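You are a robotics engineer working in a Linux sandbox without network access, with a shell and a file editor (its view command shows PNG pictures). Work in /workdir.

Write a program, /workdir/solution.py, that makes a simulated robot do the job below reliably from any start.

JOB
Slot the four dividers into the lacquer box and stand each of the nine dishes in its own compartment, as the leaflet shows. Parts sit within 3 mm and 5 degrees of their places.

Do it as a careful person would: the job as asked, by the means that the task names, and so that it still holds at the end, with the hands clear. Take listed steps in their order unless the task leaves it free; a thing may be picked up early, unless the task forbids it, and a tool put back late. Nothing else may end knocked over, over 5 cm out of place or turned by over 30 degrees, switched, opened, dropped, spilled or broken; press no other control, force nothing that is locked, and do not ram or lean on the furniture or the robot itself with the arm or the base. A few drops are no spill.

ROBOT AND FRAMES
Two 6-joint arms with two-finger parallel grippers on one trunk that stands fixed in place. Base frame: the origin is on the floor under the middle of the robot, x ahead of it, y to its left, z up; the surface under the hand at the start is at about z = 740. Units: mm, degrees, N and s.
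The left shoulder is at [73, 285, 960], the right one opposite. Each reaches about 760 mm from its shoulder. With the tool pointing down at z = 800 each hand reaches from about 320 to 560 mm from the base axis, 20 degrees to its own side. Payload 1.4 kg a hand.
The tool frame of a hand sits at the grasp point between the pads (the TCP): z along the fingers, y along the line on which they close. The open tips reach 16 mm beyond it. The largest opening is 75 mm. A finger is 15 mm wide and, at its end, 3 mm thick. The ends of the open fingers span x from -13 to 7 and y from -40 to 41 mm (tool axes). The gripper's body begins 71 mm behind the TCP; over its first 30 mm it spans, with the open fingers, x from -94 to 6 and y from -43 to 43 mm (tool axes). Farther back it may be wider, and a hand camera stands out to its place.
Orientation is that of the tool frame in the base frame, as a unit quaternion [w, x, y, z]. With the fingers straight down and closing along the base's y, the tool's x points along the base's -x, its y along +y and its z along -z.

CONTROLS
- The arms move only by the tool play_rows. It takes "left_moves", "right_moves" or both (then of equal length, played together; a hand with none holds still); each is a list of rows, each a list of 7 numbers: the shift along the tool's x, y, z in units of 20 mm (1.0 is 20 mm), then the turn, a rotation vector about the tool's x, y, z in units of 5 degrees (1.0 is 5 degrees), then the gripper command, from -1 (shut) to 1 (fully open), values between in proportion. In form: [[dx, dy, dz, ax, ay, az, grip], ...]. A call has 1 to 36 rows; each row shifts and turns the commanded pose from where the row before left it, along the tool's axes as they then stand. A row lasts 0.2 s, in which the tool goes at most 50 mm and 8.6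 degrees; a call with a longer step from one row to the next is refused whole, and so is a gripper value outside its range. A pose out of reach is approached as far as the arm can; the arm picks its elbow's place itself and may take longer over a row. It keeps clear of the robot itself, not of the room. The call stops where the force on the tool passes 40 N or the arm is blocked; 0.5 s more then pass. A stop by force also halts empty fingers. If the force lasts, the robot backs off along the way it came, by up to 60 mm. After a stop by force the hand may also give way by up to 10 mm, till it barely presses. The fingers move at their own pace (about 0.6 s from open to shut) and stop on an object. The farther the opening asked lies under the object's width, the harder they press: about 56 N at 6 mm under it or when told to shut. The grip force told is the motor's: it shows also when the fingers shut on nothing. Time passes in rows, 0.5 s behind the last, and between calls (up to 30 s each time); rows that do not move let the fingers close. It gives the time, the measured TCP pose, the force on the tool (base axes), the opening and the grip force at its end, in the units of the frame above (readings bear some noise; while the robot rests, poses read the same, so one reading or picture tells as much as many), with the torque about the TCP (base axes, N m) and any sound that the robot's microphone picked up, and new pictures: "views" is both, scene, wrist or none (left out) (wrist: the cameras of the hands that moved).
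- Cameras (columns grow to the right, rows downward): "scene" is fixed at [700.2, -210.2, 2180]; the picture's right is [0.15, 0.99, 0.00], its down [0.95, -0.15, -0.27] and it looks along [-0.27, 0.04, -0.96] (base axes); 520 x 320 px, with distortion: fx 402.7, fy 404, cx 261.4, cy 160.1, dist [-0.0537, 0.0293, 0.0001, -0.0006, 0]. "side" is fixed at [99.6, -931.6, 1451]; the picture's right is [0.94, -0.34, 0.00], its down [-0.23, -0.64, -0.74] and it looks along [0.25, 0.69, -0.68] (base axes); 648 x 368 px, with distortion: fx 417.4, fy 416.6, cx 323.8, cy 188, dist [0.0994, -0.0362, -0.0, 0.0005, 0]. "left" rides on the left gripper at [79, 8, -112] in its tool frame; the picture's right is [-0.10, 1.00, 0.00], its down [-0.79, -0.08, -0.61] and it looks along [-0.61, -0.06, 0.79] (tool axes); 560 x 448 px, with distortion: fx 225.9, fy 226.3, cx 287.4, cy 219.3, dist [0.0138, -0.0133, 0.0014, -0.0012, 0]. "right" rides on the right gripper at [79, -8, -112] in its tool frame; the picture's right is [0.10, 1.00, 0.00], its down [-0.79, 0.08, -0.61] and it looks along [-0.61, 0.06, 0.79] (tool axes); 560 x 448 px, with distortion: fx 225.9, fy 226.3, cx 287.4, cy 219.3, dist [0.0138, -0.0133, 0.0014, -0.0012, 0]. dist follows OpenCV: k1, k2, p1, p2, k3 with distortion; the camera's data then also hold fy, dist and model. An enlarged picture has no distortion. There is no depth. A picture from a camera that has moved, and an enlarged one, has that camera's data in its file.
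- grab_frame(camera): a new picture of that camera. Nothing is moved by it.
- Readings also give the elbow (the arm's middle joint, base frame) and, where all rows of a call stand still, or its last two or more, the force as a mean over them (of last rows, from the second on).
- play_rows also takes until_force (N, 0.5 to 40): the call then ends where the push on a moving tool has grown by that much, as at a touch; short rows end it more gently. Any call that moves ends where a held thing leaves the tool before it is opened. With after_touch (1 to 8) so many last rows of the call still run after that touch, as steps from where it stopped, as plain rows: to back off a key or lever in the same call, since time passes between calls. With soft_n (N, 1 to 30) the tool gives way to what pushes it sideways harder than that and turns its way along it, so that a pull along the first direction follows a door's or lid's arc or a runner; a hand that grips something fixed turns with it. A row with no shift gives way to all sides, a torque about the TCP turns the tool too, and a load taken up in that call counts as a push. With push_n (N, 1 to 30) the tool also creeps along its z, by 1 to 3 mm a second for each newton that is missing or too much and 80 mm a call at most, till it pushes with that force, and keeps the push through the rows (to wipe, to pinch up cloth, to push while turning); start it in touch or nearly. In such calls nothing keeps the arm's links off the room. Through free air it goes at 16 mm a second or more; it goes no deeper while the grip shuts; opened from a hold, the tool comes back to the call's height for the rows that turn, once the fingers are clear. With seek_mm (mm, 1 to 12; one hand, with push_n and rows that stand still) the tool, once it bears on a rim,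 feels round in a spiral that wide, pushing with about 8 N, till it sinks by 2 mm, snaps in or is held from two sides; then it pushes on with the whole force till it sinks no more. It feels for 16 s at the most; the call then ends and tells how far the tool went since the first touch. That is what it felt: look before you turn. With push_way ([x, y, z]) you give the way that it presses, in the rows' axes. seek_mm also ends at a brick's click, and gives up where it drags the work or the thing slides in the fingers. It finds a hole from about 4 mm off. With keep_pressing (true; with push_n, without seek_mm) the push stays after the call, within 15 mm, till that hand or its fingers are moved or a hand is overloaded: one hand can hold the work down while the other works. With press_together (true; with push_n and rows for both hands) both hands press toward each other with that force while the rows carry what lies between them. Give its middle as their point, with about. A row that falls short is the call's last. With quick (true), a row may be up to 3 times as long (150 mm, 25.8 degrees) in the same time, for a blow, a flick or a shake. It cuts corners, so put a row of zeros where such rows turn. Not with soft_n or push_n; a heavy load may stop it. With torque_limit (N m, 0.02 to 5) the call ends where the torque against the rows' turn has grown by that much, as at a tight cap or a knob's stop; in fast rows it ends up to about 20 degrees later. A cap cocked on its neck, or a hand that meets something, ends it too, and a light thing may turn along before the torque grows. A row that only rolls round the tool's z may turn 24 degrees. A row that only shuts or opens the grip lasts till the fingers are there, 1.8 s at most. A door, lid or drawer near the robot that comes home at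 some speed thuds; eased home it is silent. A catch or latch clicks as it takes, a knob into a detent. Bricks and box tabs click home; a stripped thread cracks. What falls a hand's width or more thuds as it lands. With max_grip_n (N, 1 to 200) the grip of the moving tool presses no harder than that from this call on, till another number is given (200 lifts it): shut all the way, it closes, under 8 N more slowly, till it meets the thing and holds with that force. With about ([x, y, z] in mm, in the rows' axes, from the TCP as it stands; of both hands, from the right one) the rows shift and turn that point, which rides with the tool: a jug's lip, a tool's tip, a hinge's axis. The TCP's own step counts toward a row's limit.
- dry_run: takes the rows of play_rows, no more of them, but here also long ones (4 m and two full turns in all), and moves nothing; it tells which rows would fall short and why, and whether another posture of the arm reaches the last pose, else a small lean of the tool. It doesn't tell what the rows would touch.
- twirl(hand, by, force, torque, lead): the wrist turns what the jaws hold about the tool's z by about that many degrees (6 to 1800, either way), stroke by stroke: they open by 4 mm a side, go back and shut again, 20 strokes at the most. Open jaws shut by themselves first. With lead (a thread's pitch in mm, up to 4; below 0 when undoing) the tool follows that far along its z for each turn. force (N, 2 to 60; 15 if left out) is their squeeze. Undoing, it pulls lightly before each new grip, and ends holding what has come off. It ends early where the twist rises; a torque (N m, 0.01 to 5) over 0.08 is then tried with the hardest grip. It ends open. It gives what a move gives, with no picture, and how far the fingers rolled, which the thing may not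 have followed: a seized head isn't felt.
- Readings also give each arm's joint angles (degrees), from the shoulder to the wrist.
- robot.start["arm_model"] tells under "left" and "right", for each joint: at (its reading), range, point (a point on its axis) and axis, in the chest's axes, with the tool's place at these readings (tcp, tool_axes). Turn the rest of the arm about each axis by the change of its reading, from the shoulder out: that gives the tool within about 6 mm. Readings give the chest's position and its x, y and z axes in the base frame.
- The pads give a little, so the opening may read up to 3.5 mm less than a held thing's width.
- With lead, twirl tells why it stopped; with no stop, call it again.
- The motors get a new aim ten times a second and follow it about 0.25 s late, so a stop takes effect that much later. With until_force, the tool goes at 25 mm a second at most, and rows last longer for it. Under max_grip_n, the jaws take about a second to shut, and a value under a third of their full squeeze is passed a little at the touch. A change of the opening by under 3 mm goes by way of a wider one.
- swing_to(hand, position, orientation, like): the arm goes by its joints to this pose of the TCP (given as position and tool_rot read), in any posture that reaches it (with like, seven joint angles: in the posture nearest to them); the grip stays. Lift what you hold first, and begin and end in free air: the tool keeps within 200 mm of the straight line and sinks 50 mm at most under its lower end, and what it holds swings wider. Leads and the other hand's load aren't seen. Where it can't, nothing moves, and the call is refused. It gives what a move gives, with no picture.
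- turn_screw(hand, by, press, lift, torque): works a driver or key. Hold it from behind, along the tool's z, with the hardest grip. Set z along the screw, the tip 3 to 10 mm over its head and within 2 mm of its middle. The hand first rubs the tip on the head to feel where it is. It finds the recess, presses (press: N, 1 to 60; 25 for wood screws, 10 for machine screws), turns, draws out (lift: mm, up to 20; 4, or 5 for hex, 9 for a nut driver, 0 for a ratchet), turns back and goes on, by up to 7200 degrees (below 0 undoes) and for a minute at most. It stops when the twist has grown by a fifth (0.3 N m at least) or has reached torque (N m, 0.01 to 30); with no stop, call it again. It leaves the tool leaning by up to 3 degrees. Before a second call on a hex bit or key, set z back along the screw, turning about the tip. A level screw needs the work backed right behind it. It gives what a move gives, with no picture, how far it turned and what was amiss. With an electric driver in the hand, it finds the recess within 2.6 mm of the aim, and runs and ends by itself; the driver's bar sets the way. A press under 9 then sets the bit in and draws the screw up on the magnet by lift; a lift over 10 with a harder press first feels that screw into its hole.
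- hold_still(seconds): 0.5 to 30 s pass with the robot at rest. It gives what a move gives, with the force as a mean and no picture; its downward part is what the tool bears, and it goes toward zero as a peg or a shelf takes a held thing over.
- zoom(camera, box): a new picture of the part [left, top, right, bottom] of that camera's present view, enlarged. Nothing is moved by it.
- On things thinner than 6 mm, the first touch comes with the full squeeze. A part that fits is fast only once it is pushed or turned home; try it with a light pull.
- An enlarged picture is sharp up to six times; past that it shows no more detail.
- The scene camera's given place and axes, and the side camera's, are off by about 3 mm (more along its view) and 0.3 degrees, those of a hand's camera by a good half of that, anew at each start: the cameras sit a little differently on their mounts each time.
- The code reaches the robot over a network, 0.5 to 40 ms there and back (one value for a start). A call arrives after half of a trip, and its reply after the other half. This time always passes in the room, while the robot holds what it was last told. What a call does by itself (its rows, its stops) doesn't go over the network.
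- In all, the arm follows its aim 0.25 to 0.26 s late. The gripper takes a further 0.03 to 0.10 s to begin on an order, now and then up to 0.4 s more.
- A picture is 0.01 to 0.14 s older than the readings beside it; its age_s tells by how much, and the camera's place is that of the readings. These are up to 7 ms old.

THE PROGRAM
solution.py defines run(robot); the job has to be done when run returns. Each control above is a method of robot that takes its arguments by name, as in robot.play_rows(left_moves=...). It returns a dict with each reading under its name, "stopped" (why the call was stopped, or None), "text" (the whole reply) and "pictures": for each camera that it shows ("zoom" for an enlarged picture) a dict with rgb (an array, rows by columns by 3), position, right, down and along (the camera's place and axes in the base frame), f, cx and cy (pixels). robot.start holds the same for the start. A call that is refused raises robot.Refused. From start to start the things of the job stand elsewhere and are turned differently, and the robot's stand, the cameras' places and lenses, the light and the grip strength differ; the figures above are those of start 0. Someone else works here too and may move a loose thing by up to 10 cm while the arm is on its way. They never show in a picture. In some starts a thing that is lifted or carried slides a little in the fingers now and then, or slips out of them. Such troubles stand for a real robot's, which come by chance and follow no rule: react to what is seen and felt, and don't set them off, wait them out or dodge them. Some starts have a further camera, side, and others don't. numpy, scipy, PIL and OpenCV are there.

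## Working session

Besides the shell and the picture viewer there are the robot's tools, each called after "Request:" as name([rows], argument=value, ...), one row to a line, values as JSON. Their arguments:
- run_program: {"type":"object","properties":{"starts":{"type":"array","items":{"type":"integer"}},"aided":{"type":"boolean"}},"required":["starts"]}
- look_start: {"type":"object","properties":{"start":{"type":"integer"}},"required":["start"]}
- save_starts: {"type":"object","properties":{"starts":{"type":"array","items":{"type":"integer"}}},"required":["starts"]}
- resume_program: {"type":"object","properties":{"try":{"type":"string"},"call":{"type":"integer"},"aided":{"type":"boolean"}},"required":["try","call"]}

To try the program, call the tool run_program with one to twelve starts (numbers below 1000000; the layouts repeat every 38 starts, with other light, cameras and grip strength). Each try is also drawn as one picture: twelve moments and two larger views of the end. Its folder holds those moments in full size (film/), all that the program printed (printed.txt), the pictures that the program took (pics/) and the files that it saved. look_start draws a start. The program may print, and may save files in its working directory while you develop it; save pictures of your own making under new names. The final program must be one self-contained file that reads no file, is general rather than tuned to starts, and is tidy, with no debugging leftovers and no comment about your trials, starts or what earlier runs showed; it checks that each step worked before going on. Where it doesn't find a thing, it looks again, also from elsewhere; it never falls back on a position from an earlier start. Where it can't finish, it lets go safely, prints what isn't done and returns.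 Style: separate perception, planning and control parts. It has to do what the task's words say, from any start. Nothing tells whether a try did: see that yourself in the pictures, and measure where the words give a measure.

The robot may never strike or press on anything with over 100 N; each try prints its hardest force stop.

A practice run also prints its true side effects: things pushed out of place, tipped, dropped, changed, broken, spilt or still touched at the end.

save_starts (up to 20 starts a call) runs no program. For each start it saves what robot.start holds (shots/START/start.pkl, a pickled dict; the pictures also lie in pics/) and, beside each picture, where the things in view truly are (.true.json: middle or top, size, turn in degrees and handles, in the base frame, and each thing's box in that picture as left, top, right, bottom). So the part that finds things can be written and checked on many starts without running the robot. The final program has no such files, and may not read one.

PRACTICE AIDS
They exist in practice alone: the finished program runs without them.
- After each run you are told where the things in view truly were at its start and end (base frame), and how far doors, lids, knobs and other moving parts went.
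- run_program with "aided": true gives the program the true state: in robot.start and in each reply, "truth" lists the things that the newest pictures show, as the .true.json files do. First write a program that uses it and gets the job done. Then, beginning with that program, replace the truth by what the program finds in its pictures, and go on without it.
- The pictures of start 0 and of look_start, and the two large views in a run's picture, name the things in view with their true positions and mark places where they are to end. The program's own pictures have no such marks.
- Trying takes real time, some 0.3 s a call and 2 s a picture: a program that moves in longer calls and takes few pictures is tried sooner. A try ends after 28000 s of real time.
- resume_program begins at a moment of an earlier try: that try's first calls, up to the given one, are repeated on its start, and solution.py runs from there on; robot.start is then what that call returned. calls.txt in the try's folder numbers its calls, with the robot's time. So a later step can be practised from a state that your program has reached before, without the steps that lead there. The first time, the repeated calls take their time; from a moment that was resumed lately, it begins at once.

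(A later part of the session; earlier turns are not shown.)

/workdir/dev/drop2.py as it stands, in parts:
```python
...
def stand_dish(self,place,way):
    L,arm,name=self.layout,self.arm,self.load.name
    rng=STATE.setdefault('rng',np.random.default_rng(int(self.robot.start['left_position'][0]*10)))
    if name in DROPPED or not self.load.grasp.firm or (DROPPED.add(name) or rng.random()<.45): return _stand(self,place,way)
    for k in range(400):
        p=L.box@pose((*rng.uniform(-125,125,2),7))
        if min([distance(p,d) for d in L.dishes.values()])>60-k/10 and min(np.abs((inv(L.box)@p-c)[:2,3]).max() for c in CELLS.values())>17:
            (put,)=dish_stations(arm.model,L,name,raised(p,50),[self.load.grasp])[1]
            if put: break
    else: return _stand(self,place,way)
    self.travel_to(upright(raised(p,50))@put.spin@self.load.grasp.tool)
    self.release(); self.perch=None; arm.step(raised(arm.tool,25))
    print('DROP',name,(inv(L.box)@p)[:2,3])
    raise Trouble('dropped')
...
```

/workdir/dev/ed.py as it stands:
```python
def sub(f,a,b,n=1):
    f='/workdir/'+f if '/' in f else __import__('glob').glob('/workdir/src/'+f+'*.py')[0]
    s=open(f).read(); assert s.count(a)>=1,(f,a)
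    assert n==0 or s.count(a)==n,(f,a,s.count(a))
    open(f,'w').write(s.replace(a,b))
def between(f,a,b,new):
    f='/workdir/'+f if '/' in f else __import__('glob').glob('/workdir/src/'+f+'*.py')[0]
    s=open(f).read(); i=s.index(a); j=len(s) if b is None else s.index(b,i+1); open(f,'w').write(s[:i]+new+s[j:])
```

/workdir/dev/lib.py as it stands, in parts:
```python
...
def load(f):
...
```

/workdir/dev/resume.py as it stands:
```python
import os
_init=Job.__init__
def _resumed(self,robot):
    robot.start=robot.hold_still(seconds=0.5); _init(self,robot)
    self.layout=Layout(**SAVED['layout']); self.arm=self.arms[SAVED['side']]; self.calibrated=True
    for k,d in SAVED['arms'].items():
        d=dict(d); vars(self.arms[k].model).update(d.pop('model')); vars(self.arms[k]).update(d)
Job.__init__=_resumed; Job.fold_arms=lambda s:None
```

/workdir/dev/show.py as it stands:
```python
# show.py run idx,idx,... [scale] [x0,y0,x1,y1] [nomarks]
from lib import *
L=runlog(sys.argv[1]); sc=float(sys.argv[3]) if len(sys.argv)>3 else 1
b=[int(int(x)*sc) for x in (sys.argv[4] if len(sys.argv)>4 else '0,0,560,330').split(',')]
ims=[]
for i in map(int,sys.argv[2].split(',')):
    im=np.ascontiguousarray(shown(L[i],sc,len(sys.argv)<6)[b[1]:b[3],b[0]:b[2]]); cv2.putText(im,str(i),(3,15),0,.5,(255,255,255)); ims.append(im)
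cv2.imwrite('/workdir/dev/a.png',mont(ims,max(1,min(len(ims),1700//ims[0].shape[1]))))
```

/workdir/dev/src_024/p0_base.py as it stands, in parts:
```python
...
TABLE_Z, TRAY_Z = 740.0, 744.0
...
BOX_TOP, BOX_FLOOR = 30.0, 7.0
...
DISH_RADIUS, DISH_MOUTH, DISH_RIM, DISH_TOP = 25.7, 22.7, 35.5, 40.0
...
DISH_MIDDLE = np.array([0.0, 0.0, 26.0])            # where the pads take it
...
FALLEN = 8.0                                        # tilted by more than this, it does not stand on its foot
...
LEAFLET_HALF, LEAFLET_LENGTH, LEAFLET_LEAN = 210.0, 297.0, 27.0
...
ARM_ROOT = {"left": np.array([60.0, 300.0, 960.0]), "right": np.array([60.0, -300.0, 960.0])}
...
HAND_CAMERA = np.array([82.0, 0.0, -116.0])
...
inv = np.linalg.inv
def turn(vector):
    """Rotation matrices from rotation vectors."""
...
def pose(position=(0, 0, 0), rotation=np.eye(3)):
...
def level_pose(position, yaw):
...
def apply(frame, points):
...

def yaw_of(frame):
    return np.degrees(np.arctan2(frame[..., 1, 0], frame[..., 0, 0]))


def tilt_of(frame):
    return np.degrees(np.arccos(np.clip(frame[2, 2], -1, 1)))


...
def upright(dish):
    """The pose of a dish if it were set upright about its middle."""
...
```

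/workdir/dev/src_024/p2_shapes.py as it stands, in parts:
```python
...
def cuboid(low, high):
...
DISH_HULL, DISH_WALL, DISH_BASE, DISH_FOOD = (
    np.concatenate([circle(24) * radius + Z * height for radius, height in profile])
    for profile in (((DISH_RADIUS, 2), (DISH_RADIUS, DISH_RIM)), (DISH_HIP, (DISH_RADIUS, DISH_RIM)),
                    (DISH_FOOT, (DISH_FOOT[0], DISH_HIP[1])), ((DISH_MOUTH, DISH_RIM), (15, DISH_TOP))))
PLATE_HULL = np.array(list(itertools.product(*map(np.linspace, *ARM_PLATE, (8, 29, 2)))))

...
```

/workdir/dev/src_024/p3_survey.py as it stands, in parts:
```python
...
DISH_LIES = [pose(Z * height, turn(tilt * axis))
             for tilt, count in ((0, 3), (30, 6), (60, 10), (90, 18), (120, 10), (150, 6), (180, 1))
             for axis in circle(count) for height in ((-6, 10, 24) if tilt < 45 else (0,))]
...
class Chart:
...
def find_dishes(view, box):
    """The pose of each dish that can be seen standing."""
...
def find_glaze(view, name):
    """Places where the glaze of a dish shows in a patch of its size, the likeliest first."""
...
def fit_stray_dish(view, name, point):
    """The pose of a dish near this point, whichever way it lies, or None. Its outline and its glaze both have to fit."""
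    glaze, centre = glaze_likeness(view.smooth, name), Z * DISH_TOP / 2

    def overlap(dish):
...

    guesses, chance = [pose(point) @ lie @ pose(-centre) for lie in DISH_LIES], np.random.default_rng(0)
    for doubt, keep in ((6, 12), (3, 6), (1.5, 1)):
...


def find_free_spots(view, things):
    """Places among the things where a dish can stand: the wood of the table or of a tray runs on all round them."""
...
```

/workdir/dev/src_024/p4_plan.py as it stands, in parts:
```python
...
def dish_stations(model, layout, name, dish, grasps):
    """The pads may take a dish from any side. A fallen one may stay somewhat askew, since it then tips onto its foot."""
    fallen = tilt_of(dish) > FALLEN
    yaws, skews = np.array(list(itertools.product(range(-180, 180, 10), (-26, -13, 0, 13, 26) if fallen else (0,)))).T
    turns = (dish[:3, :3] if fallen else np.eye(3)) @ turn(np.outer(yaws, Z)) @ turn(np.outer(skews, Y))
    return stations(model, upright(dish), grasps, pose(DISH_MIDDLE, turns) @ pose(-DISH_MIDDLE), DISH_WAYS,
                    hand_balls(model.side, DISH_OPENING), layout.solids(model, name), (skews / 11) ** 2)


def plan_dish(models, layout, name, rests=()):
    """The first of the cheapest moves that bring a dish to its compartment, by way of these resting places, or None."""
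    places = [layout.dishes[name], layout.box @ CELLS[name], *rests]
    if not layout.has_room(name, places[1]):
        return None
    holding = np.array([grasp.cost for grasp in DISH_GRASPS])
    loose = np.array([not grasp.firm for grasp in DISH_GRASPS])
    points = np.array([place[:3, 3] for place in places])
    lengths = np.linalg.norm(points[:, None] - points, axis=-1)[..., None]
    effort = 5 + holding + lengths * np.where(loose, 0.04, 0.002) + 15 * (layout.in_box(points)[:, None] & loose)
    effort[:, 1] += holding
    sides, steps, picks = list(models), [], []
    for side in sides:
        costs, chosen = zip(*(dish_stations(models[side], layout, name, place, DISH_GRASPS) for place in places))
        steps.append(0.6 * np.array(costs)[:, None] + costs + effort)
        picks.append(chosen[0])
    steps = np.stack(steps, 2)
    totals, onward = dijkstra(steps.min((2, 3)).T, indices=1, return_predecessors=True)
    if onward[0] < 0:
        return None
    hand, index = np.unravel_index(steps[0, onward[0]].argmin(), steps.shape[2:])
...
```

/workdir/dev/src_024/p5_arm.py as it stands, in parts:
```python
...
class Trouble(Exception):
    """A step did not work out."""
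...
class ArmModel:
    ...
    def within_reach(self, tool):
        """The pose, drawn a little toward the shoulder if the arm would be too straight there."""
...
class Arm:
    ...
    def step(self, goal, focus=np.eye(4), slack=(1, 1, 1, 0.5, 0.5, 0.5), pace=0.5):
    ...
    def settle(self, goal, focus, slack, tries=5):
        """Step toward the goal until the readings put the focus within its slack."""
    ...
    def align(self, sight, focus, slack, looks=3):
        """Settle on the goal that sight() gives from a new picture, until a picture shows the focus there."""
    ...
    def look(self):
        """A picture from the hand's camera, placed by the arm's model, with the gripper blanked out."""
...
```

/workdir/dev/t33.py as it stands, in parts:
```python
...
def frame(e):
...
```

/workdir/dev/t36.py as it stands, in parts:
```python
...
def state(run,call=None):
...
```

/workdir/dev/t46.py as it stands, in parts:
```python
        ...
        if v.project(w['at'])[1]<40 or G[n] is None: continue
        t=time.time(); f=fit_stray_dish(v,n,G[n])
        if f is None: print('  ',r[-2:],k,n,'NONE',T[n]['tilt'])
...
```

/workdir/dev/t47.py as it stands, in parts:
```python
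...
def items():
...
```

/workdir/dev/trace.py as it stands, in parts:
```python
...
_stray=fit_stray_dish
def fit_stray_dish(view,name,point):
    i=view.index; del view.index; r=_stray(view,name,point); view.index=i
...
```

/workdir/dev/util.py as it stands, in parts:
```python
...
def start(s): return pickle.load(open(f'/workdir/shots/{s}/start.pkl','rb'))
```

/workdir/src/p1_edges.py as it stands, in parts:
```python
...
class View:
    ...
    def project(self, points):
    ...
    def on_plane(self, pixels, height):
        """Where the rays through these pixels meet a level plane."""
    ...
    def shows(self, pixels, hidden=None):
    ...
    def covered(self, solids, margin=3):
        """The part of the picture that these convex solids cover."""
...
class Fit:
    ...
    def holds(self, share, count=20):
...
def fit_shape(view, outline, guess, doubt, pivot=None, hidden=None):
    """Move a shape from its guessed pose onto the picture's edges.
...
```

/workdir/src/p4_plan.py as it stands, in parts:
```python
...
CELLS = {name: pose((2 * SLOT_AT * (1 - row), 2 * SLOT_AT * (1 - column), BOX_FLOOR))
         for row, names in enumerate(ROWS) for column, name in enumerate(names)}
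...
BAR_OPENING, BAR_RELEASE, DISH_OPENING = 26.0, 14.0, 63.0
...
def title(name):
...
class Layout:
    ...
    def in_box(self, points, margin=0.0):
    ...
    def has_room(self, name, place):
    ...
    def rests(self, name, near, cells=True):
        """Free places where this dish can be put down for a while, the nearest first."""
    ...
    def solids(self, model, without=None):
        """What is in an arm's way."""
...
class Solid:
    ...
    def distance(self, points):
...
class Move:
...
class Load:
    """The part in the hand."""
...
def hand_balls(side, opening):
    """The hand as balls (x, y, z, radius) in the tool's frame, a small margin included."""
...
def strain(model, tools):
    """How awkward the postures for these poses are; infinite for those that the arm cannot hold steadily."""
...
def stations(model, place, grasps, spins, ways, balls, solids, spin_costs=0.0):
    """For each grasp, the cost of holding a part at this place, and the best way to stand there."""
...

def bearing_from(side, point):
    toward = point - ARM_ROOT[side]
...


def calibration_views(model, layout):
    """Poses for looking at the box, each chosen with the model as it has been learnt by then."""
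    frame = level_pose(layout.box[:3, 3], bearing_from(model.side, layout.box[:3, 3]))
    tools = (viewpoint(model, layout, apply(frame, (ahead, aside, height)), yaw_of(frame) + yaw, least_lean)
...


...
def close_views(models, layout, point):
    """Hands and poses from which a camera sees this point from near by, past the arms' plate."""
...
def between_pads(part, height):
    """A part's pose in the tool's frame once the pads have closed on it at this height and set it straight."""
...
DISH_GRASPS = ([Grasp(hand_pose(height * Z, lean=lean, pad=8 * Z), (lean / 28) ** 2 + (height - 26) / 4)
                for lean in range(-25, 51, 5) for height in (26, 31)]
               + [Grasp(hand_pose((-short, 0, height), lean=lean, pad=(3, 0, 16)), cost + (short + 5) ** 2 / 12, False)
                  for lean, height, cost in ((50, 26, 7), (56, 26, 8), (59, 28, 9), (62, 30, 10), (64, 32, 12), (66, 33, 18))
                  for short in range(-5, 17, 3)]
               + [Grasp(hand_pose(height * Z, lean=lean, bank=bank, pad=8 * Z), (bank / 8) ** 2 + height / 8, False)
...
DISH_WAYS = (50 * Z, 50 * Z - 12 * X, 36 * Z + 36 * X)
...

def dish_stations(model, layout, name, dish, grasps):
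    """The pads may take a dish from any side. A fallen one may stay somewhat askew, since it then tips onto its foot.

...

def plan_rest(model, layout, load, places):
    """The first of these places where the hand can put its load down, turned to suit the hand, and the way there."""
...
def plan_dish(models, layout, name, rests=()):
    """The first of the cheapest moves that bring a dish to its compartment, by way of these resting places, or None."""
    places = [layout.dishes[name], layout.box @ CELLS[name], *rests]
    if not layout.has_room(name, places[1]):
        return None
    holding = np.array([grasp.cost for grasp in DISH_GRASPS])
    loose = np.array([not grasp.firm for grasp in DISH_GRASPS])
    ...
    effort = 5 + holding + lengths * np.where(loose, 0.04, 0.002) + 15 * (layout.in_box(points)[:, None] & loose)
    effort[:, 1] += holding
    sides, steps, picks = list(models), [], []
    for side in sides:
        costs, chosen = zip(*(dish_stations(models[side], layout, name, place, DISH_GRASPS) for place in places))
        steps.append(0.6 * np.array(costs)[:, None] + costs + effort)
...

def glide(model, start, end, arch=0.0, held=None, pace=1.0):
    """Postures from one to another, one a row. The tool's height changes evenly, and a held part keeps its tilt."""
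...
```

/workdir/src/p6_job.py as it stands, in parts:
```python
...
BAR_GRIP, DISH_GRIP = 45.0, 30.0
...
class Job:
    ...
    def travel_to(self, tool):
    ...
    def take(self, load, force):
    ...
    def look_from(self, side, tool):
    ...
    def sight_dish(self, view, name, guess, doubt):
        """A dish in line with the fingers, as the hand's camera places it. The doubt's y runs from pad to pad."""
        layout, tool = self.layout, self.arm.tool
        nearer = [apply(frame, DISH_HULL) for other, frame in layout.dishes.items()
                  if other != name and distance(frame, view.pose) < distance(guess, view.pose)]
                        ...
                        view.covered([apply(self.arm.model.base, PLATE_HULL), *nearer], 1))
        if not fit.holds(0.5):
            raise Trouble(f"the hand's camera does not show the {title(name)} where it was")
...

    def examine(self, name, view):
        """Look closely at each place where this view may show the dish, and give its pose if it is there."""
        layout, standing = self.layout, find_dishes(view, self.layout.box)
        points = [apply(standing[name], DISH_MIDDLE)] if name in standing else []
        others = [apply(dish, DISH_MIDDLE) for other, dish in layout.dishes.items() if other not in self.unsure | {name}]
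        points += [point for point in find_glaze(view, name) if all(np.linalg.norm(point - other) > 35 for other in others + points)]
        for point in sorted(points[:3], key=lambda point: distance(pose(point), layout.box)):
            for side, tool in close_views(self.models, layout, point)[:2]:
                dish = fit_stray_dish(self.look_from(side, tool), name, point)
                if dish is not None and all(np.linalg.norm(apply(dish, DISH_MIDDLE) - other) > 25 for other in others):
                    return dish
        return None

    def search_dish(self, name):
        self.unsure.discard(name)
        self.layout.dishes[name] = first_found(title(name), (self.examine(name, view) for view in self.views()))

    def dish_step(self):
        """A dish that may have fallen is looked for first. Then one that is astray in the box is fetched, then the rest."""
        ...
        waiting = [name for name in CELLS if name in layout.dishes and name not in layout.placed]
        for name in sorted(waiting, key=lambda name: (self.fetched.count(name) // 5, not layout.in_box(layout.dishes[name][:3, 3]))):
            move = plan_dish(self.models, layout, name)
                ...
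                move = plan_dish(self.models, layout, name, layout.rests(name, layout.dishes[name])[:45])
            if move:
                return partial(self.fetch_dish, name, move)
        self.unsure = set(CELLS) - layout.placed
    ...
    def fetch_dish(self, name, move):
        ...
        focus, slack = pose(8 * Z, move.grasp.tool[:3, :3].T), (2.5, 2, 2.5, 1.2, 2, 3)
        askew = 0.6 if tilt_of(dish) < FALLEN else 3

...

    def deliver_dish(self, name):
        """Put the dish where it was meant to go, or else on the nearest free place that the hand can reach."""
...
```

```bash
cd /workdir; grep -B7 "TROUBLE c240" runs/025_start47/printed.txt | cut -c1-150; for c in 222 379 437 644 1207; do grep -B7 "TROUBLE c$c " runs/025_start39/printed.txt | grep -E "PLAN|#" | cut -c1-150; done; cd dev; python3 show.py 025_start39 62,63,89,90,136,237,238 1.5 140,60,420,330
```

```text
 PLAN spin 77 right lean -20 cost 14.7 firm 1 yaw 49 at [ 0.  0. 31.] via None
 PLAN spin 77 right lean -20 cost 14.7 firm 1 yaw 49 at [ 0.  0. 31.] via None
FETCH_DISH egg roll c235
   #69 c237 dish 0.72/141 [15.15  0.23 -2.33 -0.   -0.24  0.55]
      step [ 2.31  5.24  0.02 -7.3  -0.91 -3.4 ] miss [-2.36  0.14  0.29  0.07  0.47 -0.5 ] F [-1. -1.  1.]
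      step [ 0.08  5.5  -0.   -5.5   0.09 -0.1 ] miss [ 0.07 -0.71 -0.69  0.17  0.42 -0.6 ] F [ 1. -0. -1.]
   #70 c240 dish 0.40/144 [ 3.32  0.7  -0.58  0.04 -0.25 -2.43]
TROUBLE c240 the hand's camera does not show the egg roll dish where it was [343.  -7. 778.] 63.3
 PLAN spin 78 right lean -20 cost 13.1 firm 1 yaw 136 at [ 0.  0. 31.] via None
 PLAN spin 78 right lean -20 cost 13.1 firm 1 yaw 136 at [ 0.  0. 31.] via None
   #62 c219 dish 0.64/140 [-1.12 -0.59 -0.86 -0.06 -1.36  2.48]
   #63 c222 dish 0.38/144 [-0.22 -0.8  -1.14  0.1  -2.76  0.77]
 STRAY #88 egg roll [567.  -53.  772.7] (array([569.72, -52.77, 760.25]), 179, array([ 0.01, -0.01, -1.  ])) [563.0, -50.0, 760.0] 180
 PLAN spin 58 right lean -5 cost 12.6 firm 1 yaw 78 at [ 0.  0. 26.] via None
   #89 c376 dish 0.83/81 [ 0.9   3.24 -0.4   1.76  0.1  -0.36]
   #90 c379 dish 0.00/0 [ 0. -0.  0. -0. -0. -0.]
 PLAN spin 0 right lean 5 cost 6.7 firm 1 yaw 40 at [ 0.  0. 26.] via None
   #100 c434 dish 0.57/123 [ 9.32 -5.2  -1.86  0.36  0.57 -0.02]
   #101 c437 dish 0.42/109 [-1.55  2.1   0.14  1.06  0.12 -0.01]
SURVEY #133 c629 box [372.93 -57.25] -0.9 bars 0 + 4 dishes 8 placed 2 leaflet True |blac[-0.7  0.3] |kelp[-0.  -1.3]
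 STRAY #135 fish cake [288.   19.  772.7] (array([285.72,  19.73, 775.35]), 91, array([-0.01, -1.  , -0.02])) [282.0, 21.0, 772.0] 89
 PLAN spin 78 right lean -15 cost 12.9 firm 1 yaw 44 at [ 0.  0. 31.] via None
   #136 c644 dish 0.46/144 [29.61 -2.75 -0.41  0.02 -3.68 -0.95]
   #238 c1207 dish 0.44/133 [ 0.58 -2.76 -2.22  0.45  1.79 -6.45]
```

View /workdir/dev/a.png

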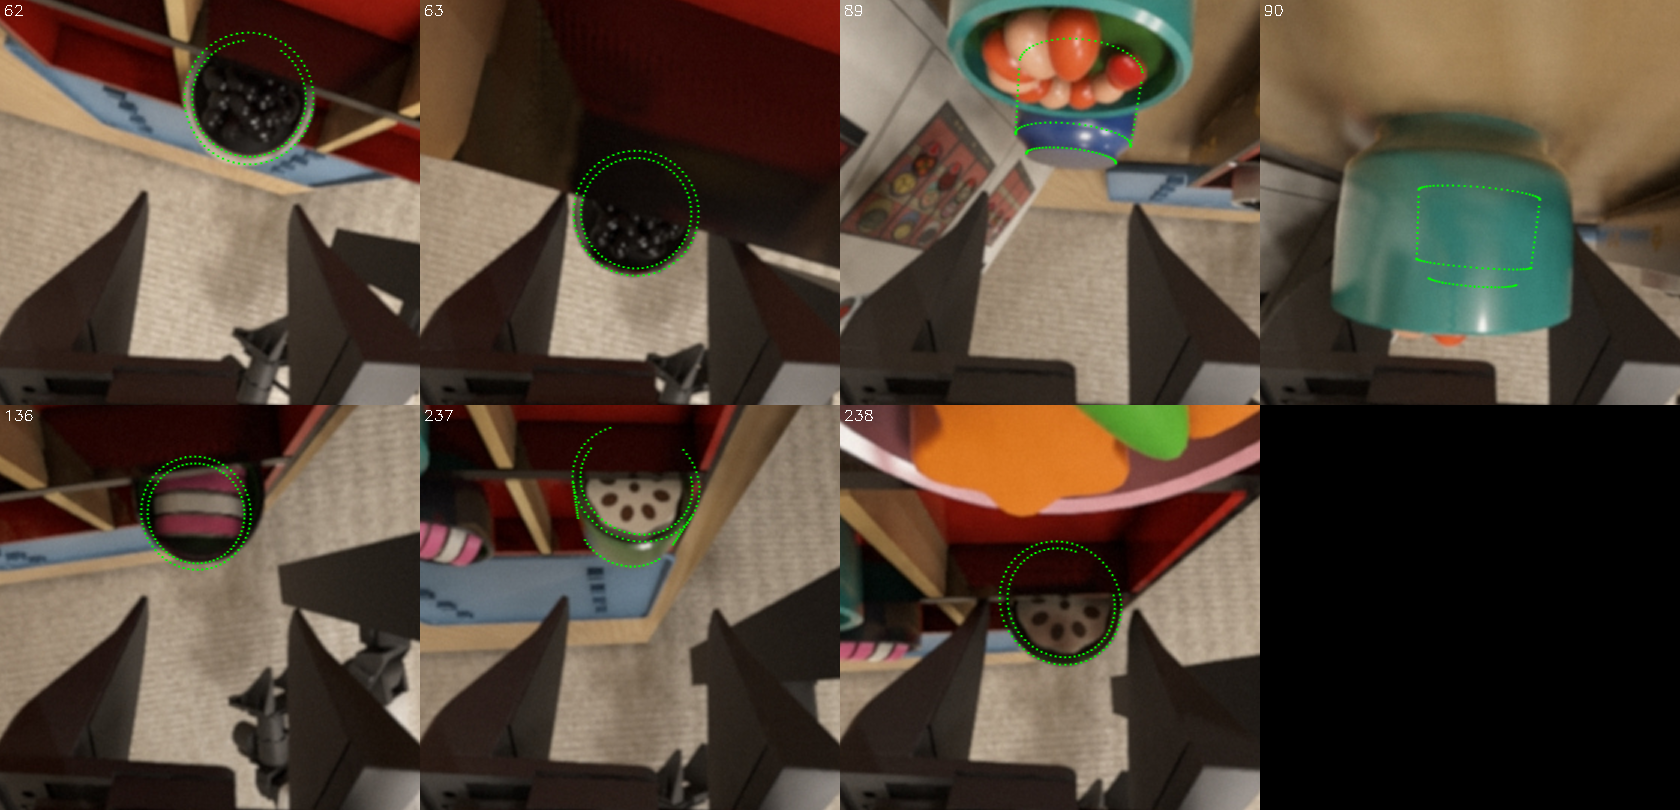

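```bash
cd /workdir/dev; cat > e.py <<'E'
from ed import *
between('p4','def dish_stations','def plan_rest','''def dish_stations(model, layout, name, dish, grasps, rolls=(0,)):
    """The pads may take a dish from any side. A fallen one may stay somewhat askew, since it then tips onto its foot."""
    fallen, balls = tilt_of(dish) > FALLEN, hand_balls(model.side, DISH_OPENING)
    yaws, rolls, skews = np.array(list(itertools.product(range(-180, 180, 10), rolls, range(-26, 27, 13) if fallen else (0,)))).T
    turns = (dish[:3, :3] if fallen else np.eye(3)) @ turn(np.outer(yaws, Z)) @ turn(np.outer(rolls + skews, Y))
    costs = (skews / 13) ** 2
    if fallen:
        balls = np.concatenate([balls, hand_balls(model.side, 2 * DISH_RADIUS + 2)])
        camera_heights = np.array([grasp.tool[:3, :3] @ HAND_CAMERA for grasp in grasps]) @ turns[:, 2].T
        costs = costs + (np.maximum(60 - camera_heights, 0) / 20) ** 2
    return stations(model, upright(dish), grasps, pose(DISH_MIDDLE, turns) @ pose(-DISH_MIDDLE), DISH_WAYS,
                    balls, layout.solids(model, name), costs)


''')
sub('p4','''def glide(''','''def plan_turning(models, layout, name):
    """For a fallen dish that cannot be righted as it lies: a move that lays it on its side within easy reach, or None."""
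    moves = []
    for side, model in models.items():
        pick_costs, picks = dish_stations(model, layout, name, layout.dishes[name], DISH_GRASPS, rolls=(-90, 90))
        for rest in layout.rests(name, pose(ARM_ROOT[side] + 340 * X))[:4]:
            costs = pick_costs + dish_stations(model, layout, name, rest, DISH_GRASPS)[0]
            moves += [Move(side, grasp, pick, grasp.cost + cost, rest)
                      for grasp, pick, cost in zip(DISH_GRASPS, picks, costs) if np.isfinite(cost)]
    return min(moves, key=lambda move: move.cost, default=None)


def glide(''')
sub('p4','''    if not layout.has_room(name, places[1]):
        return None
''','')
sub('p4','''    effort[:, 1] += holding
''','''    effort[:, 1] += holding
    if not layout.has_room(name, places[1]):
        effort[0 if layout.in_box(points[0]) else slice(None), 1] = np.inf
''')
sub('p4','''by way of these resting places, or None."""''','''by way of these resting places, or None.

    If the compartment is taken, a dish outside the box waits and one inside makes way.
    """''')
sub('p2','''PLATE_HULL =''','''LEAFLET_HULL = np.array([turn(Y * LEAFLET_LEAN) @ (0, y * (LEAFLET_HALF + 5), z * (LEAFLET_LENGTH + 5))
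                         for y in np.linspace(-1, 1, 9) for z in np.linspace(0, 1, 7)])
PLATE_HULL =''')
between('p3','def fit_stray_dish','    glaze, centre','''def fit_stray_dish(view, name, point, floor):
    """The pose of a dish near this point, whichever way it lies, or None. Its outline and its glaze both have to fit."""
''')
between('p3','    guesses, chance =','def find_free_spots','''    def refit(guess, doubt, rise=2.0):
        return fit_shape(view, dish_outline, guess, doubt * np.array([1, 1, rise, 2, 2, 2]), pose(apply(guess, centre)))

    guesses, chance = [pose(point) @ lie @ pose(-centre) for lie in DISH_LIES], np.random.default_rng(0)
    for doubt, keep in ((6, 12), (3, 6), (1.5, 1)):
        fits = [refit(pose(chance.normal(size=3) * doubt * (0.5, 0.5, 1)) @ guess, doubt) for guess in guesses]
        fits = sorted(fits, key=lambda fit: -fit.share - overlap(fit.pose))[:keep]
        guesses = [fit.pose for fit in fits] * 2
    (fit,) = fits
    if abs(tilt_of(fit.pose) - 90) < 7:
        (resting,) = view.on_plane(view.project(apply(fit.pose, centre)), floor + DISH_RADIUS)
        lying = refit(pose(resting, fit.pose[:3, :3]) @ pose(-centre), 1.5, 0.02)
        fit = lying if lying.share > fit.share - 0.25 else fit
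    return fit.pose if fits[0].holds(0.7, 60) and overlap(fit.pose) > 0.2 and apply(fit.pose, centre)[2] > floor + 10 else None


''')
between('p6','    def examine','    def search_dish','''    def examine(self, name, view):
        """Look closely at each place where this view may show the dish, and give its pose if it is there."""
        layout, standing = self.layout, find_dishes(view, self.layout.box)
        others = [apply(dish, DISH_MIDDLE) for other, dish in layout.dishes.items() if other not in self.unsure | {name}]
        printed = view.covered([] if layout.leaflet is None else [apply(layout.leaflet, LEAFLET_HULL)], 0)
        points = []
        for point in ([apply(standing[name], DISH_MIDDLE)] if name in standing else []) + find_glaze(view, name):
            if view.shows(view.project(point), printed) and all(np.linalg.norm(point - other) > 35 for other in others + points):
                points.append(point)
        for point in points[:4]:
            floor = TABLE_Z + BOX_FLOOR if layout.in_box(point) else TRAY_Z - 2
            for side, tool in close_views(self.models, layout, point)[:2]:
                dish = fit_stray_dish(self.look_from(side, tool), name, point, floor)
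                if dish is not None and all(np.linalg.norm(apply(dish, DISH_MIDDLE) - other) > 25 for other in others):
                    return dish
        return None

''')
sub('p6','''            if move:
                return partial(self.fetch_dish''','''            if move is None and tilt_of(layout.dishes[name]) > 45:
                move = plan_turning(self.models, layout, name)
            if move:
                return partial(self.fetch_dish''')
sub('p6','self.fetched.count(name) // 5','self.fetched.count(name) // 8')
between('p6','        nearer = [apply(frame, DISH_HULL)','        if not fit.holds(0.5):','''        centre, fallen = apply(guess, DISH_MIDDLE), tilt_of(guess) > FALLEN
        in_the_way = [apply(self.arm.model.base, PLATE_HULL)]
        in_the_way += [apply(frame, DISH_HULL) for other, frame in layout.dishes.items()
                       if other != name and distance(frame, view.pose) < distance(guess, view.pose)]
        if fallen and layout.in_box(centre):
            toward = level_pose((*centre[:2], TABLE_Z), bearing(view.pose[:3, 3] - centre))
            in_the_way.append(apply(toward, cuboid((32, -50, 0), (36, 50, BOX_TOP))))
        sunk = layout.in_box(centre) and guess[2, 3] < TABLE_Z + BOX_TOP - 5 and not fallen
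        fit = fit_shape(view, partial(dish_outline, sunk=sunk), guess, doubt,
                        level_pose(centre, bearing(tool[:3, 1]) - 90), view.covered(in_the_way, 1))
''')
between('p4','def bearing_from','def calibration_views','')
sub('p4','bearing_from(model.side, layout.box[:3, 3])','bearing(layout.box[:3, 3] - ARM_ROOT[model.side])')
sub('p4','bearing_from(side, point)','bearing(point - ARM_ROOT[side])')
between('p0','def yaw_of','def tilt_of','''def bearing(vector):
    return np.degrees(np.arctan2(vector[1], vector[0]))


def yaw_of(frame):
    return bearing(frame[:3, 0])


''')
between('p6','        askew = 0.6 if tilt_of','    def deliver_dish','''        fallen = tilt_of(dish) > FALLEN

        def sight(doubt=2, askew=0.6):
            nonlocal dish
            dish = self.sight_dish(arm.look(), name, dish, (doubt, doubt, 0.4 * doubt, askew, askew, askew))
            return arm.model.within_reach(upright(dish) @ hold)

        self.fetched.append(name)
        arm.opening = DISH_OPENING
        self.travel_to(way @ upright(dish) @ hold)
        self.unsure.add(name)
        goal = sight(2.5, 2) if fallen else sight(6)
        if np.isinf(strain(arm.model, upright(dish) @ hold)):
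            layout.dishes[name] = dish
            self.unsure.discard(name)
            return
        arm.settle(pose(0.6 * move.pick.way) @ goal, focus, (5, 2, 7, 2, 3, 3))
        arm.settle(goal, focus, slack)
        if not fallen:
            goal = arm.align(sight, focus, slack)
        self.take(Load(name, between_pads(inv(arm.tool) @ dish, DISH_RIM), move.grasp, move.stopover), DISH_GRIP)
        del layout.dishes[name]
        arm.step(way @ goal)
        if not self.holds(name):
            raise Trouble(f"the {title(name)} has not come up with the fingers")

''')
E
python3 e.py; cat t36.py t39.py; sed -i 's/f=fit_stray_dish(v,n,G\[n\])/f=fit_stray_dish(v,n,G[n],747 if np.abs(apply(inv(box),G[n])[:2]).max()<122 else 742)/' t46.py;  export OMP_NUM_THREADS=1 OPENBLAS_NUM_THREADS=1; python3 t46.py 0 > o0.txt & python3 t46.py 1 > o1.txt; wait; cat o0.txt o1.txt
```

```text
from lib import *
def state(run,call=None):
    S=pickle.load(open(glob.glob(f'/workdir/runs/{run}')[0]+'/saves.pkl','rb')); s=S[call or max(S)]
    lay=Layout(**s['layout']); models={}
    for k,a in s['arms'].items():
        m=ArmModel(k); vars(m).update(a['model']); m.setbacks=[]; models[k]=m
    return lay,models
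if __name__=='__main__':
    lay,models=state('023_start73',377)
    cell=lay.box@CELLS['carrot']; print(cell[:3,3],lay.dishes['carrot'][:3,3],lay.dishes['salmon roe'][:3,3],yaw_of(lay.box))
    for place in (cell,lay.dishes['carrot']):
      for s,m in models.items():
        c,st=dish_stations(m,lay,'carrot',place,DISH_GRASPS)
        print(s,[(round(np.degrees(np.arcsin(g.tool[0,2]))),g.firm,round(x,1),round(yaw_of(t.spin))) for g,x,t in zip(DISH_GRASPS,c,st) if t])
    for s,m in models.items():
      print(s)
      for lean in range(-25,16,5):
        T=np.array([pose(cell[:3,3])@hand_pose(26*Z,yaw,lean,pad=8*Z) for yaw in range(-120,121,15)])
        print(lean,' '.join('%4.0f/%-4.0f'%(a,min(b,99)) for a,b in zip(clearance(T,hand_balls(s,63),lay.solids(['carrot'])),np.maximum(strain(m,T),strain(m,pose(50*Z)@T)))))
from t36 import *
def mv(m): return m and '%s lean %d cost %.1f firm %d yaw %d tilt %d at %s way %s via %s'%(m.side,round(np.degrees(np.arcsin(m.grasp.tool[0,2]))),m.cost,m.grasp.firm,yaw_of(m.pick.spin),tilt_of(m.pick.spin),apply(m.grasp.tool,8*Z),m.pick.way,None if m.stopover is None else m.stopover[:3,3])
def plan(models,lay,name):
    t=time.time(); m=plan_dish(models,lay,name)
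    if m is None or m.cost>13: m=plan_dish(models,lay,name,lay.rests(name,lay.dishes[name])[:45])
    print(name,mv(m),'%.1fs'%(time.time()-t),flush=True); return m
if __name__=='__main__':
    for run,c,name in (('023_start73',377,'carrot'),('023_start53',289,'chestnut'),('023_start72',266,'fish cake')):
        lay,models=state(run,c)
        for m in models.values(): m.learn(*m.sightings.pop()); print(m.base[:2,3],end=' ')
        if name=='fish cake': lay.dishes[name]=pose((757.25,-519.5,739.1))
        plan(models,lay,name)
    lay,models=state('023_start44',252)
    for head in range(0,360,45):
        R=turn(Z*head)@turn(Y*89); c=apply(lay.box@CELLS['kelp roll'],(0,0,25.3))+11*R[:,1]*(head%90==0)
        lay.dishes['egg roll']=pose(c-20*R[:,2],R); plan(models,lay,'egg roll')
   39 2 fish cake tilt 4/0 [0. 1. 4.] 2.5s
   39 6 salmon roe tilt 93/89 [2. 1. 1.] 2.5s
   39 7 salmon roe tilt 93/89 [2. 0. 1.] 2.7s
   39 10 prawn tilt 93/89 [3. 3. 1.] 2.5s
   43 5 salmon roe tilt 68/67 [-1.  2.  6.] 2.4s
   46 9 egg roll tilt 6/0 [ 9.  3. -9.] 3.4s
   56 5 lotus root tilt 93/89 [1. 3. 1.] 3.2s
   44 1 prawn tilt 55/57 [0. 1. 7.] 2.6s
   44 5 salmon roe NONE 89
   44 9 chestnut tilt 17/12 [-1.  3. -3.] 2.5s
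   44 15 lotus root tilt 2/0 [  3.   2. -11.] 3.4s
   66 8 chestnut tilt 93/89 [1. 4. 1.] 3.1s
   66 9 chestnut tilt 93/89 [1. 3. 1.] 2.7s
```

```bash
cd /workdir/dev; cat > e.py <<'E'
from ed import *
sub('p4','''    if not layout.has_room(name, places[1]):
        effort[0 if layout.in_box(points[0]) else slice(None), 1] = np.inf
''','')
sub('p4','''by way of these resting places, or None.

    If the compartment is taken, a dish outside the box waits and one inside makes way.
    """
    places = [layout.dishes[name], layout.box @ CELLS[name], *rests]
''','''by way of these resting places, or None."""
    places = [layout.dishes[name], layout.box @ CELLS[name], *rests]
    if not layout.has_room(name, places[1]):
        return None
''')
E
python3 e.py; cat > t49.py <<'E'
from t39 import *
run=sys.argv[1]
S=pickle.load(open(glob.glob(f'/workdir/runs/{run}')[0]+'/saves.pkl','rb'))
c=min(k for k,s in S.items() if len(s['layout']['filled'])==4)
names=list(CELLS)
for k,cell in enumerate(names):
    row=[]
    for head,tilt in ((0,89),(90,89),(180,89),(270,89),(135,89),(0,180),(180,58)):
        lay,models=state(run,c)
        for n in names[:k]: lay.spots.append(lay.dishes[n]); lay.dishes[n]=lay.box@CELLS[n]
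        R=lay.box[:3,:3]@turn(Z*head)@turn(Y*tilt); p=apply(lay.box@CELLS[cell],(0,0,25.5 if tilt<100 else 20))+(9*R[:,1] if head in(0,270) else 0)+8*R[:,2]*(tilt<100)
        lay.dishes[cell]=pose(p-20*R[:,2],R)
        m=plan_dish(models,lay,cell,lay.rests(cell,lay.dishes[cell])[:45:3]); t=''
        if m is None: m=plan_turning(models,lay,cell); t='T'
        row.append('   --    ' if m is None else '%1s%s%3d%s%3.0f'%(t,m.side[0],round(np.degrees(np.arcsin(m.grasp.tool[0,2]))),'f' if m.grasp.firm else 'L',m.cost))
    print('%-11s'%cell,' | '.join(row),flush=True)
E
export OMP_NUM_THREADS=1 OPENBLAS_NUM_THREADS=1; time (python3 t49.py 025_start42 > o0.txt & python3 t49.py 025_start47 > o1.txt; wait); cat o0.txt o1.txt
```

```text
black bean   r 56L 41 |  l-25f 16 |  l-25f 15 |  r-20f 13 |  r 50L 40 | Tl 62L 20 |  l-10f  9
egg roll     r 50L 39 |  l-25f 16 |  r-25f 16 |  r-20f 14 |  r 59L 40 | Tr 62L 20 |  r-10f  9
kelp roll    r 50L 31 |  l-25f 17 |  r-25f 16 |  r-20f 14 |  r 59L 37 | Tr 62L 20 |  r-10f  9
fish cake    r 50L 39 |  l-25f 16 |  r 50f 19 |  r-20f 13 |  r 50L 41 | Tr 62L 20 |  r 25f 10
prawn        r 50L 35 |  l-25f 16 |  r 50L 43 |  r-25f 17 |  r 59L 41 | Tl 62L 20 |  l 30f 11
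chestnut     r 50L 34 |  r 45f 19 | Tr  0f  1 |  r-25f 19 |  r 59L 37 | Tr 62L 21 |  l 20f 11
lotus root   l 50L 35 |  l-25f 17 | Tr-10f  3 |  r-30L 32 | Tr-10f  4 | Tr 62L 21 |  r-40L 31
salmon roe   l 50L 35 |  r 50f 22 | Tr-10f  3 |  l 50L 40 | Tr-10f  4 | Tr 62L 21 |  r-40L 30
carrot       l 59L 33 |  r 50L 33 | Tr-10f  3 |  r 56L 51 | Tr-10f  4 | Tr 59L 24 |  r-40L 25
black bean   r 62L 44 |  l-25f 17 |  r-25f 16 |  r-25f 16 |  r 50L 38 | Tr 59L 25 |  r -5f 10
egg roll     r 62L 39 |  l-25f 21 |  r-25f 16 |  r-25f 16 |  r 59L 34 | Tr 62L 22 |  r -5f  9
kelp roll    r 62L 34 |  r 50f 19 |  r-25f 16 |  r-25f 19 |  r 59L 33 | Tr 62L 20 |  r -5f  9
fish cake    r 56L 38 |  l-25f 16 |  r-25f 16 |  r-25f 16 |  r 50L 35 | Tr 62L 20 |  r -5f  9
prawn        r 56L 34 |  l-25f 17 |  r-25f 15 |  r-25f 16 |  r 59L 37 | Tr 62L 20 |  r -5f  9
chestnut     r 50L 31 |  r 45f 18 |  r-25f 15 |  r-25f 18 |  r 59L 34 | Tr 62L 21 |  r -5f  9
lotus root   r 50L 37 |  l-25f 16 |  r-40L 33 |  r-25f 16 |  r 50L 38 | Tl 62L 19 |  l 20f  9
salmon roe   r 50L 35 |  l-25f 16 |  l 45f 18 |  r-25f 16 |  r 59L 38 | Tr 62L 21 |  l 20f  9
carrot       r 50L 30 |  l-25f 17 |  l 50f 20 |  r-25f 18 |  r 59L 35 | Tr 62L 21 |  l 25f  9
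real	6m29.608s
user	11m34.258s
sys	0m45.197s
```

```bash
cd /workdir; python3 - <<'E'
s=open('dev/drop2.py').read()
s=s.replace("int(self.robot.start['left_position'][0]*10)","int(self.robot.start['pictures']['scene']['rgb'].sum())").replace("rng.random()<.45","rng.random()<.55 or STATE.get('drops',0)>2").replace("    print('DROP'","    STATE['drops']=STATE.get('drops',0)+1; print('DROP'")
s+="MOST_IDLE_STEPS=22\n"
open('dev/drop2.py','w').write(s)
E
python3 dev/build.py trace drop2; python3 -c "import solution"; cat dev/ov.py
```

```text
# compact overview of runs: ov.py 020
import sys,glob,re
for d in sorted(glob.glob('/workdir/runs/'+sys.argv[1]+('*' if '_' not in sys.argv[1] else ''))):
    out=[]
    for l in open(d+'/printed.txt'):
        w=l.split()
        if l.startswith('FETCH'): out.append('\n  '*(len(sys.argv)>2)+w[1][:4].upper()+w[-1][1:])
        elif l.startswith(' INSERTED'): out.append('+' if 'True' in l else '-')
        elif l.startswith(' STOOD'):
            a=[[float(x) for x in m.split()] for m in re.findall(r'\[(.*?)\]',l)]; out.append('=%.1f'%(a[0][0]**2+a[0][1]**2)**.5)
        elif l.startswith('TROUBLE'):
            t=l[8:].strip()
            for a,b in (("the hand's camera does not show the ",'nosee '),(' where it was',''),('the ',''),('arm was stopped: stopped in ',''),('(right hand): ',''),('(left hand): ',''),('held thing left tool','SLIP'),(' is not to be seen',' UNSEEN')): t=t.replace(a,b)
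            t=re.sub(r';.*?\[',' [',t); t=t if 'SLIP' in t or 'force' in t else t[:t.rfind('[')]
            out.append('<'+re.sub(' +',' ',t).strip()+'>')
        elif l.startswith(('Not in','All div','Traceback','NOTE')) or 'Error' in l: out.append(l.strip()[:150])
    print(d.split('/')[-1],' '.join(out)[:1500])
```

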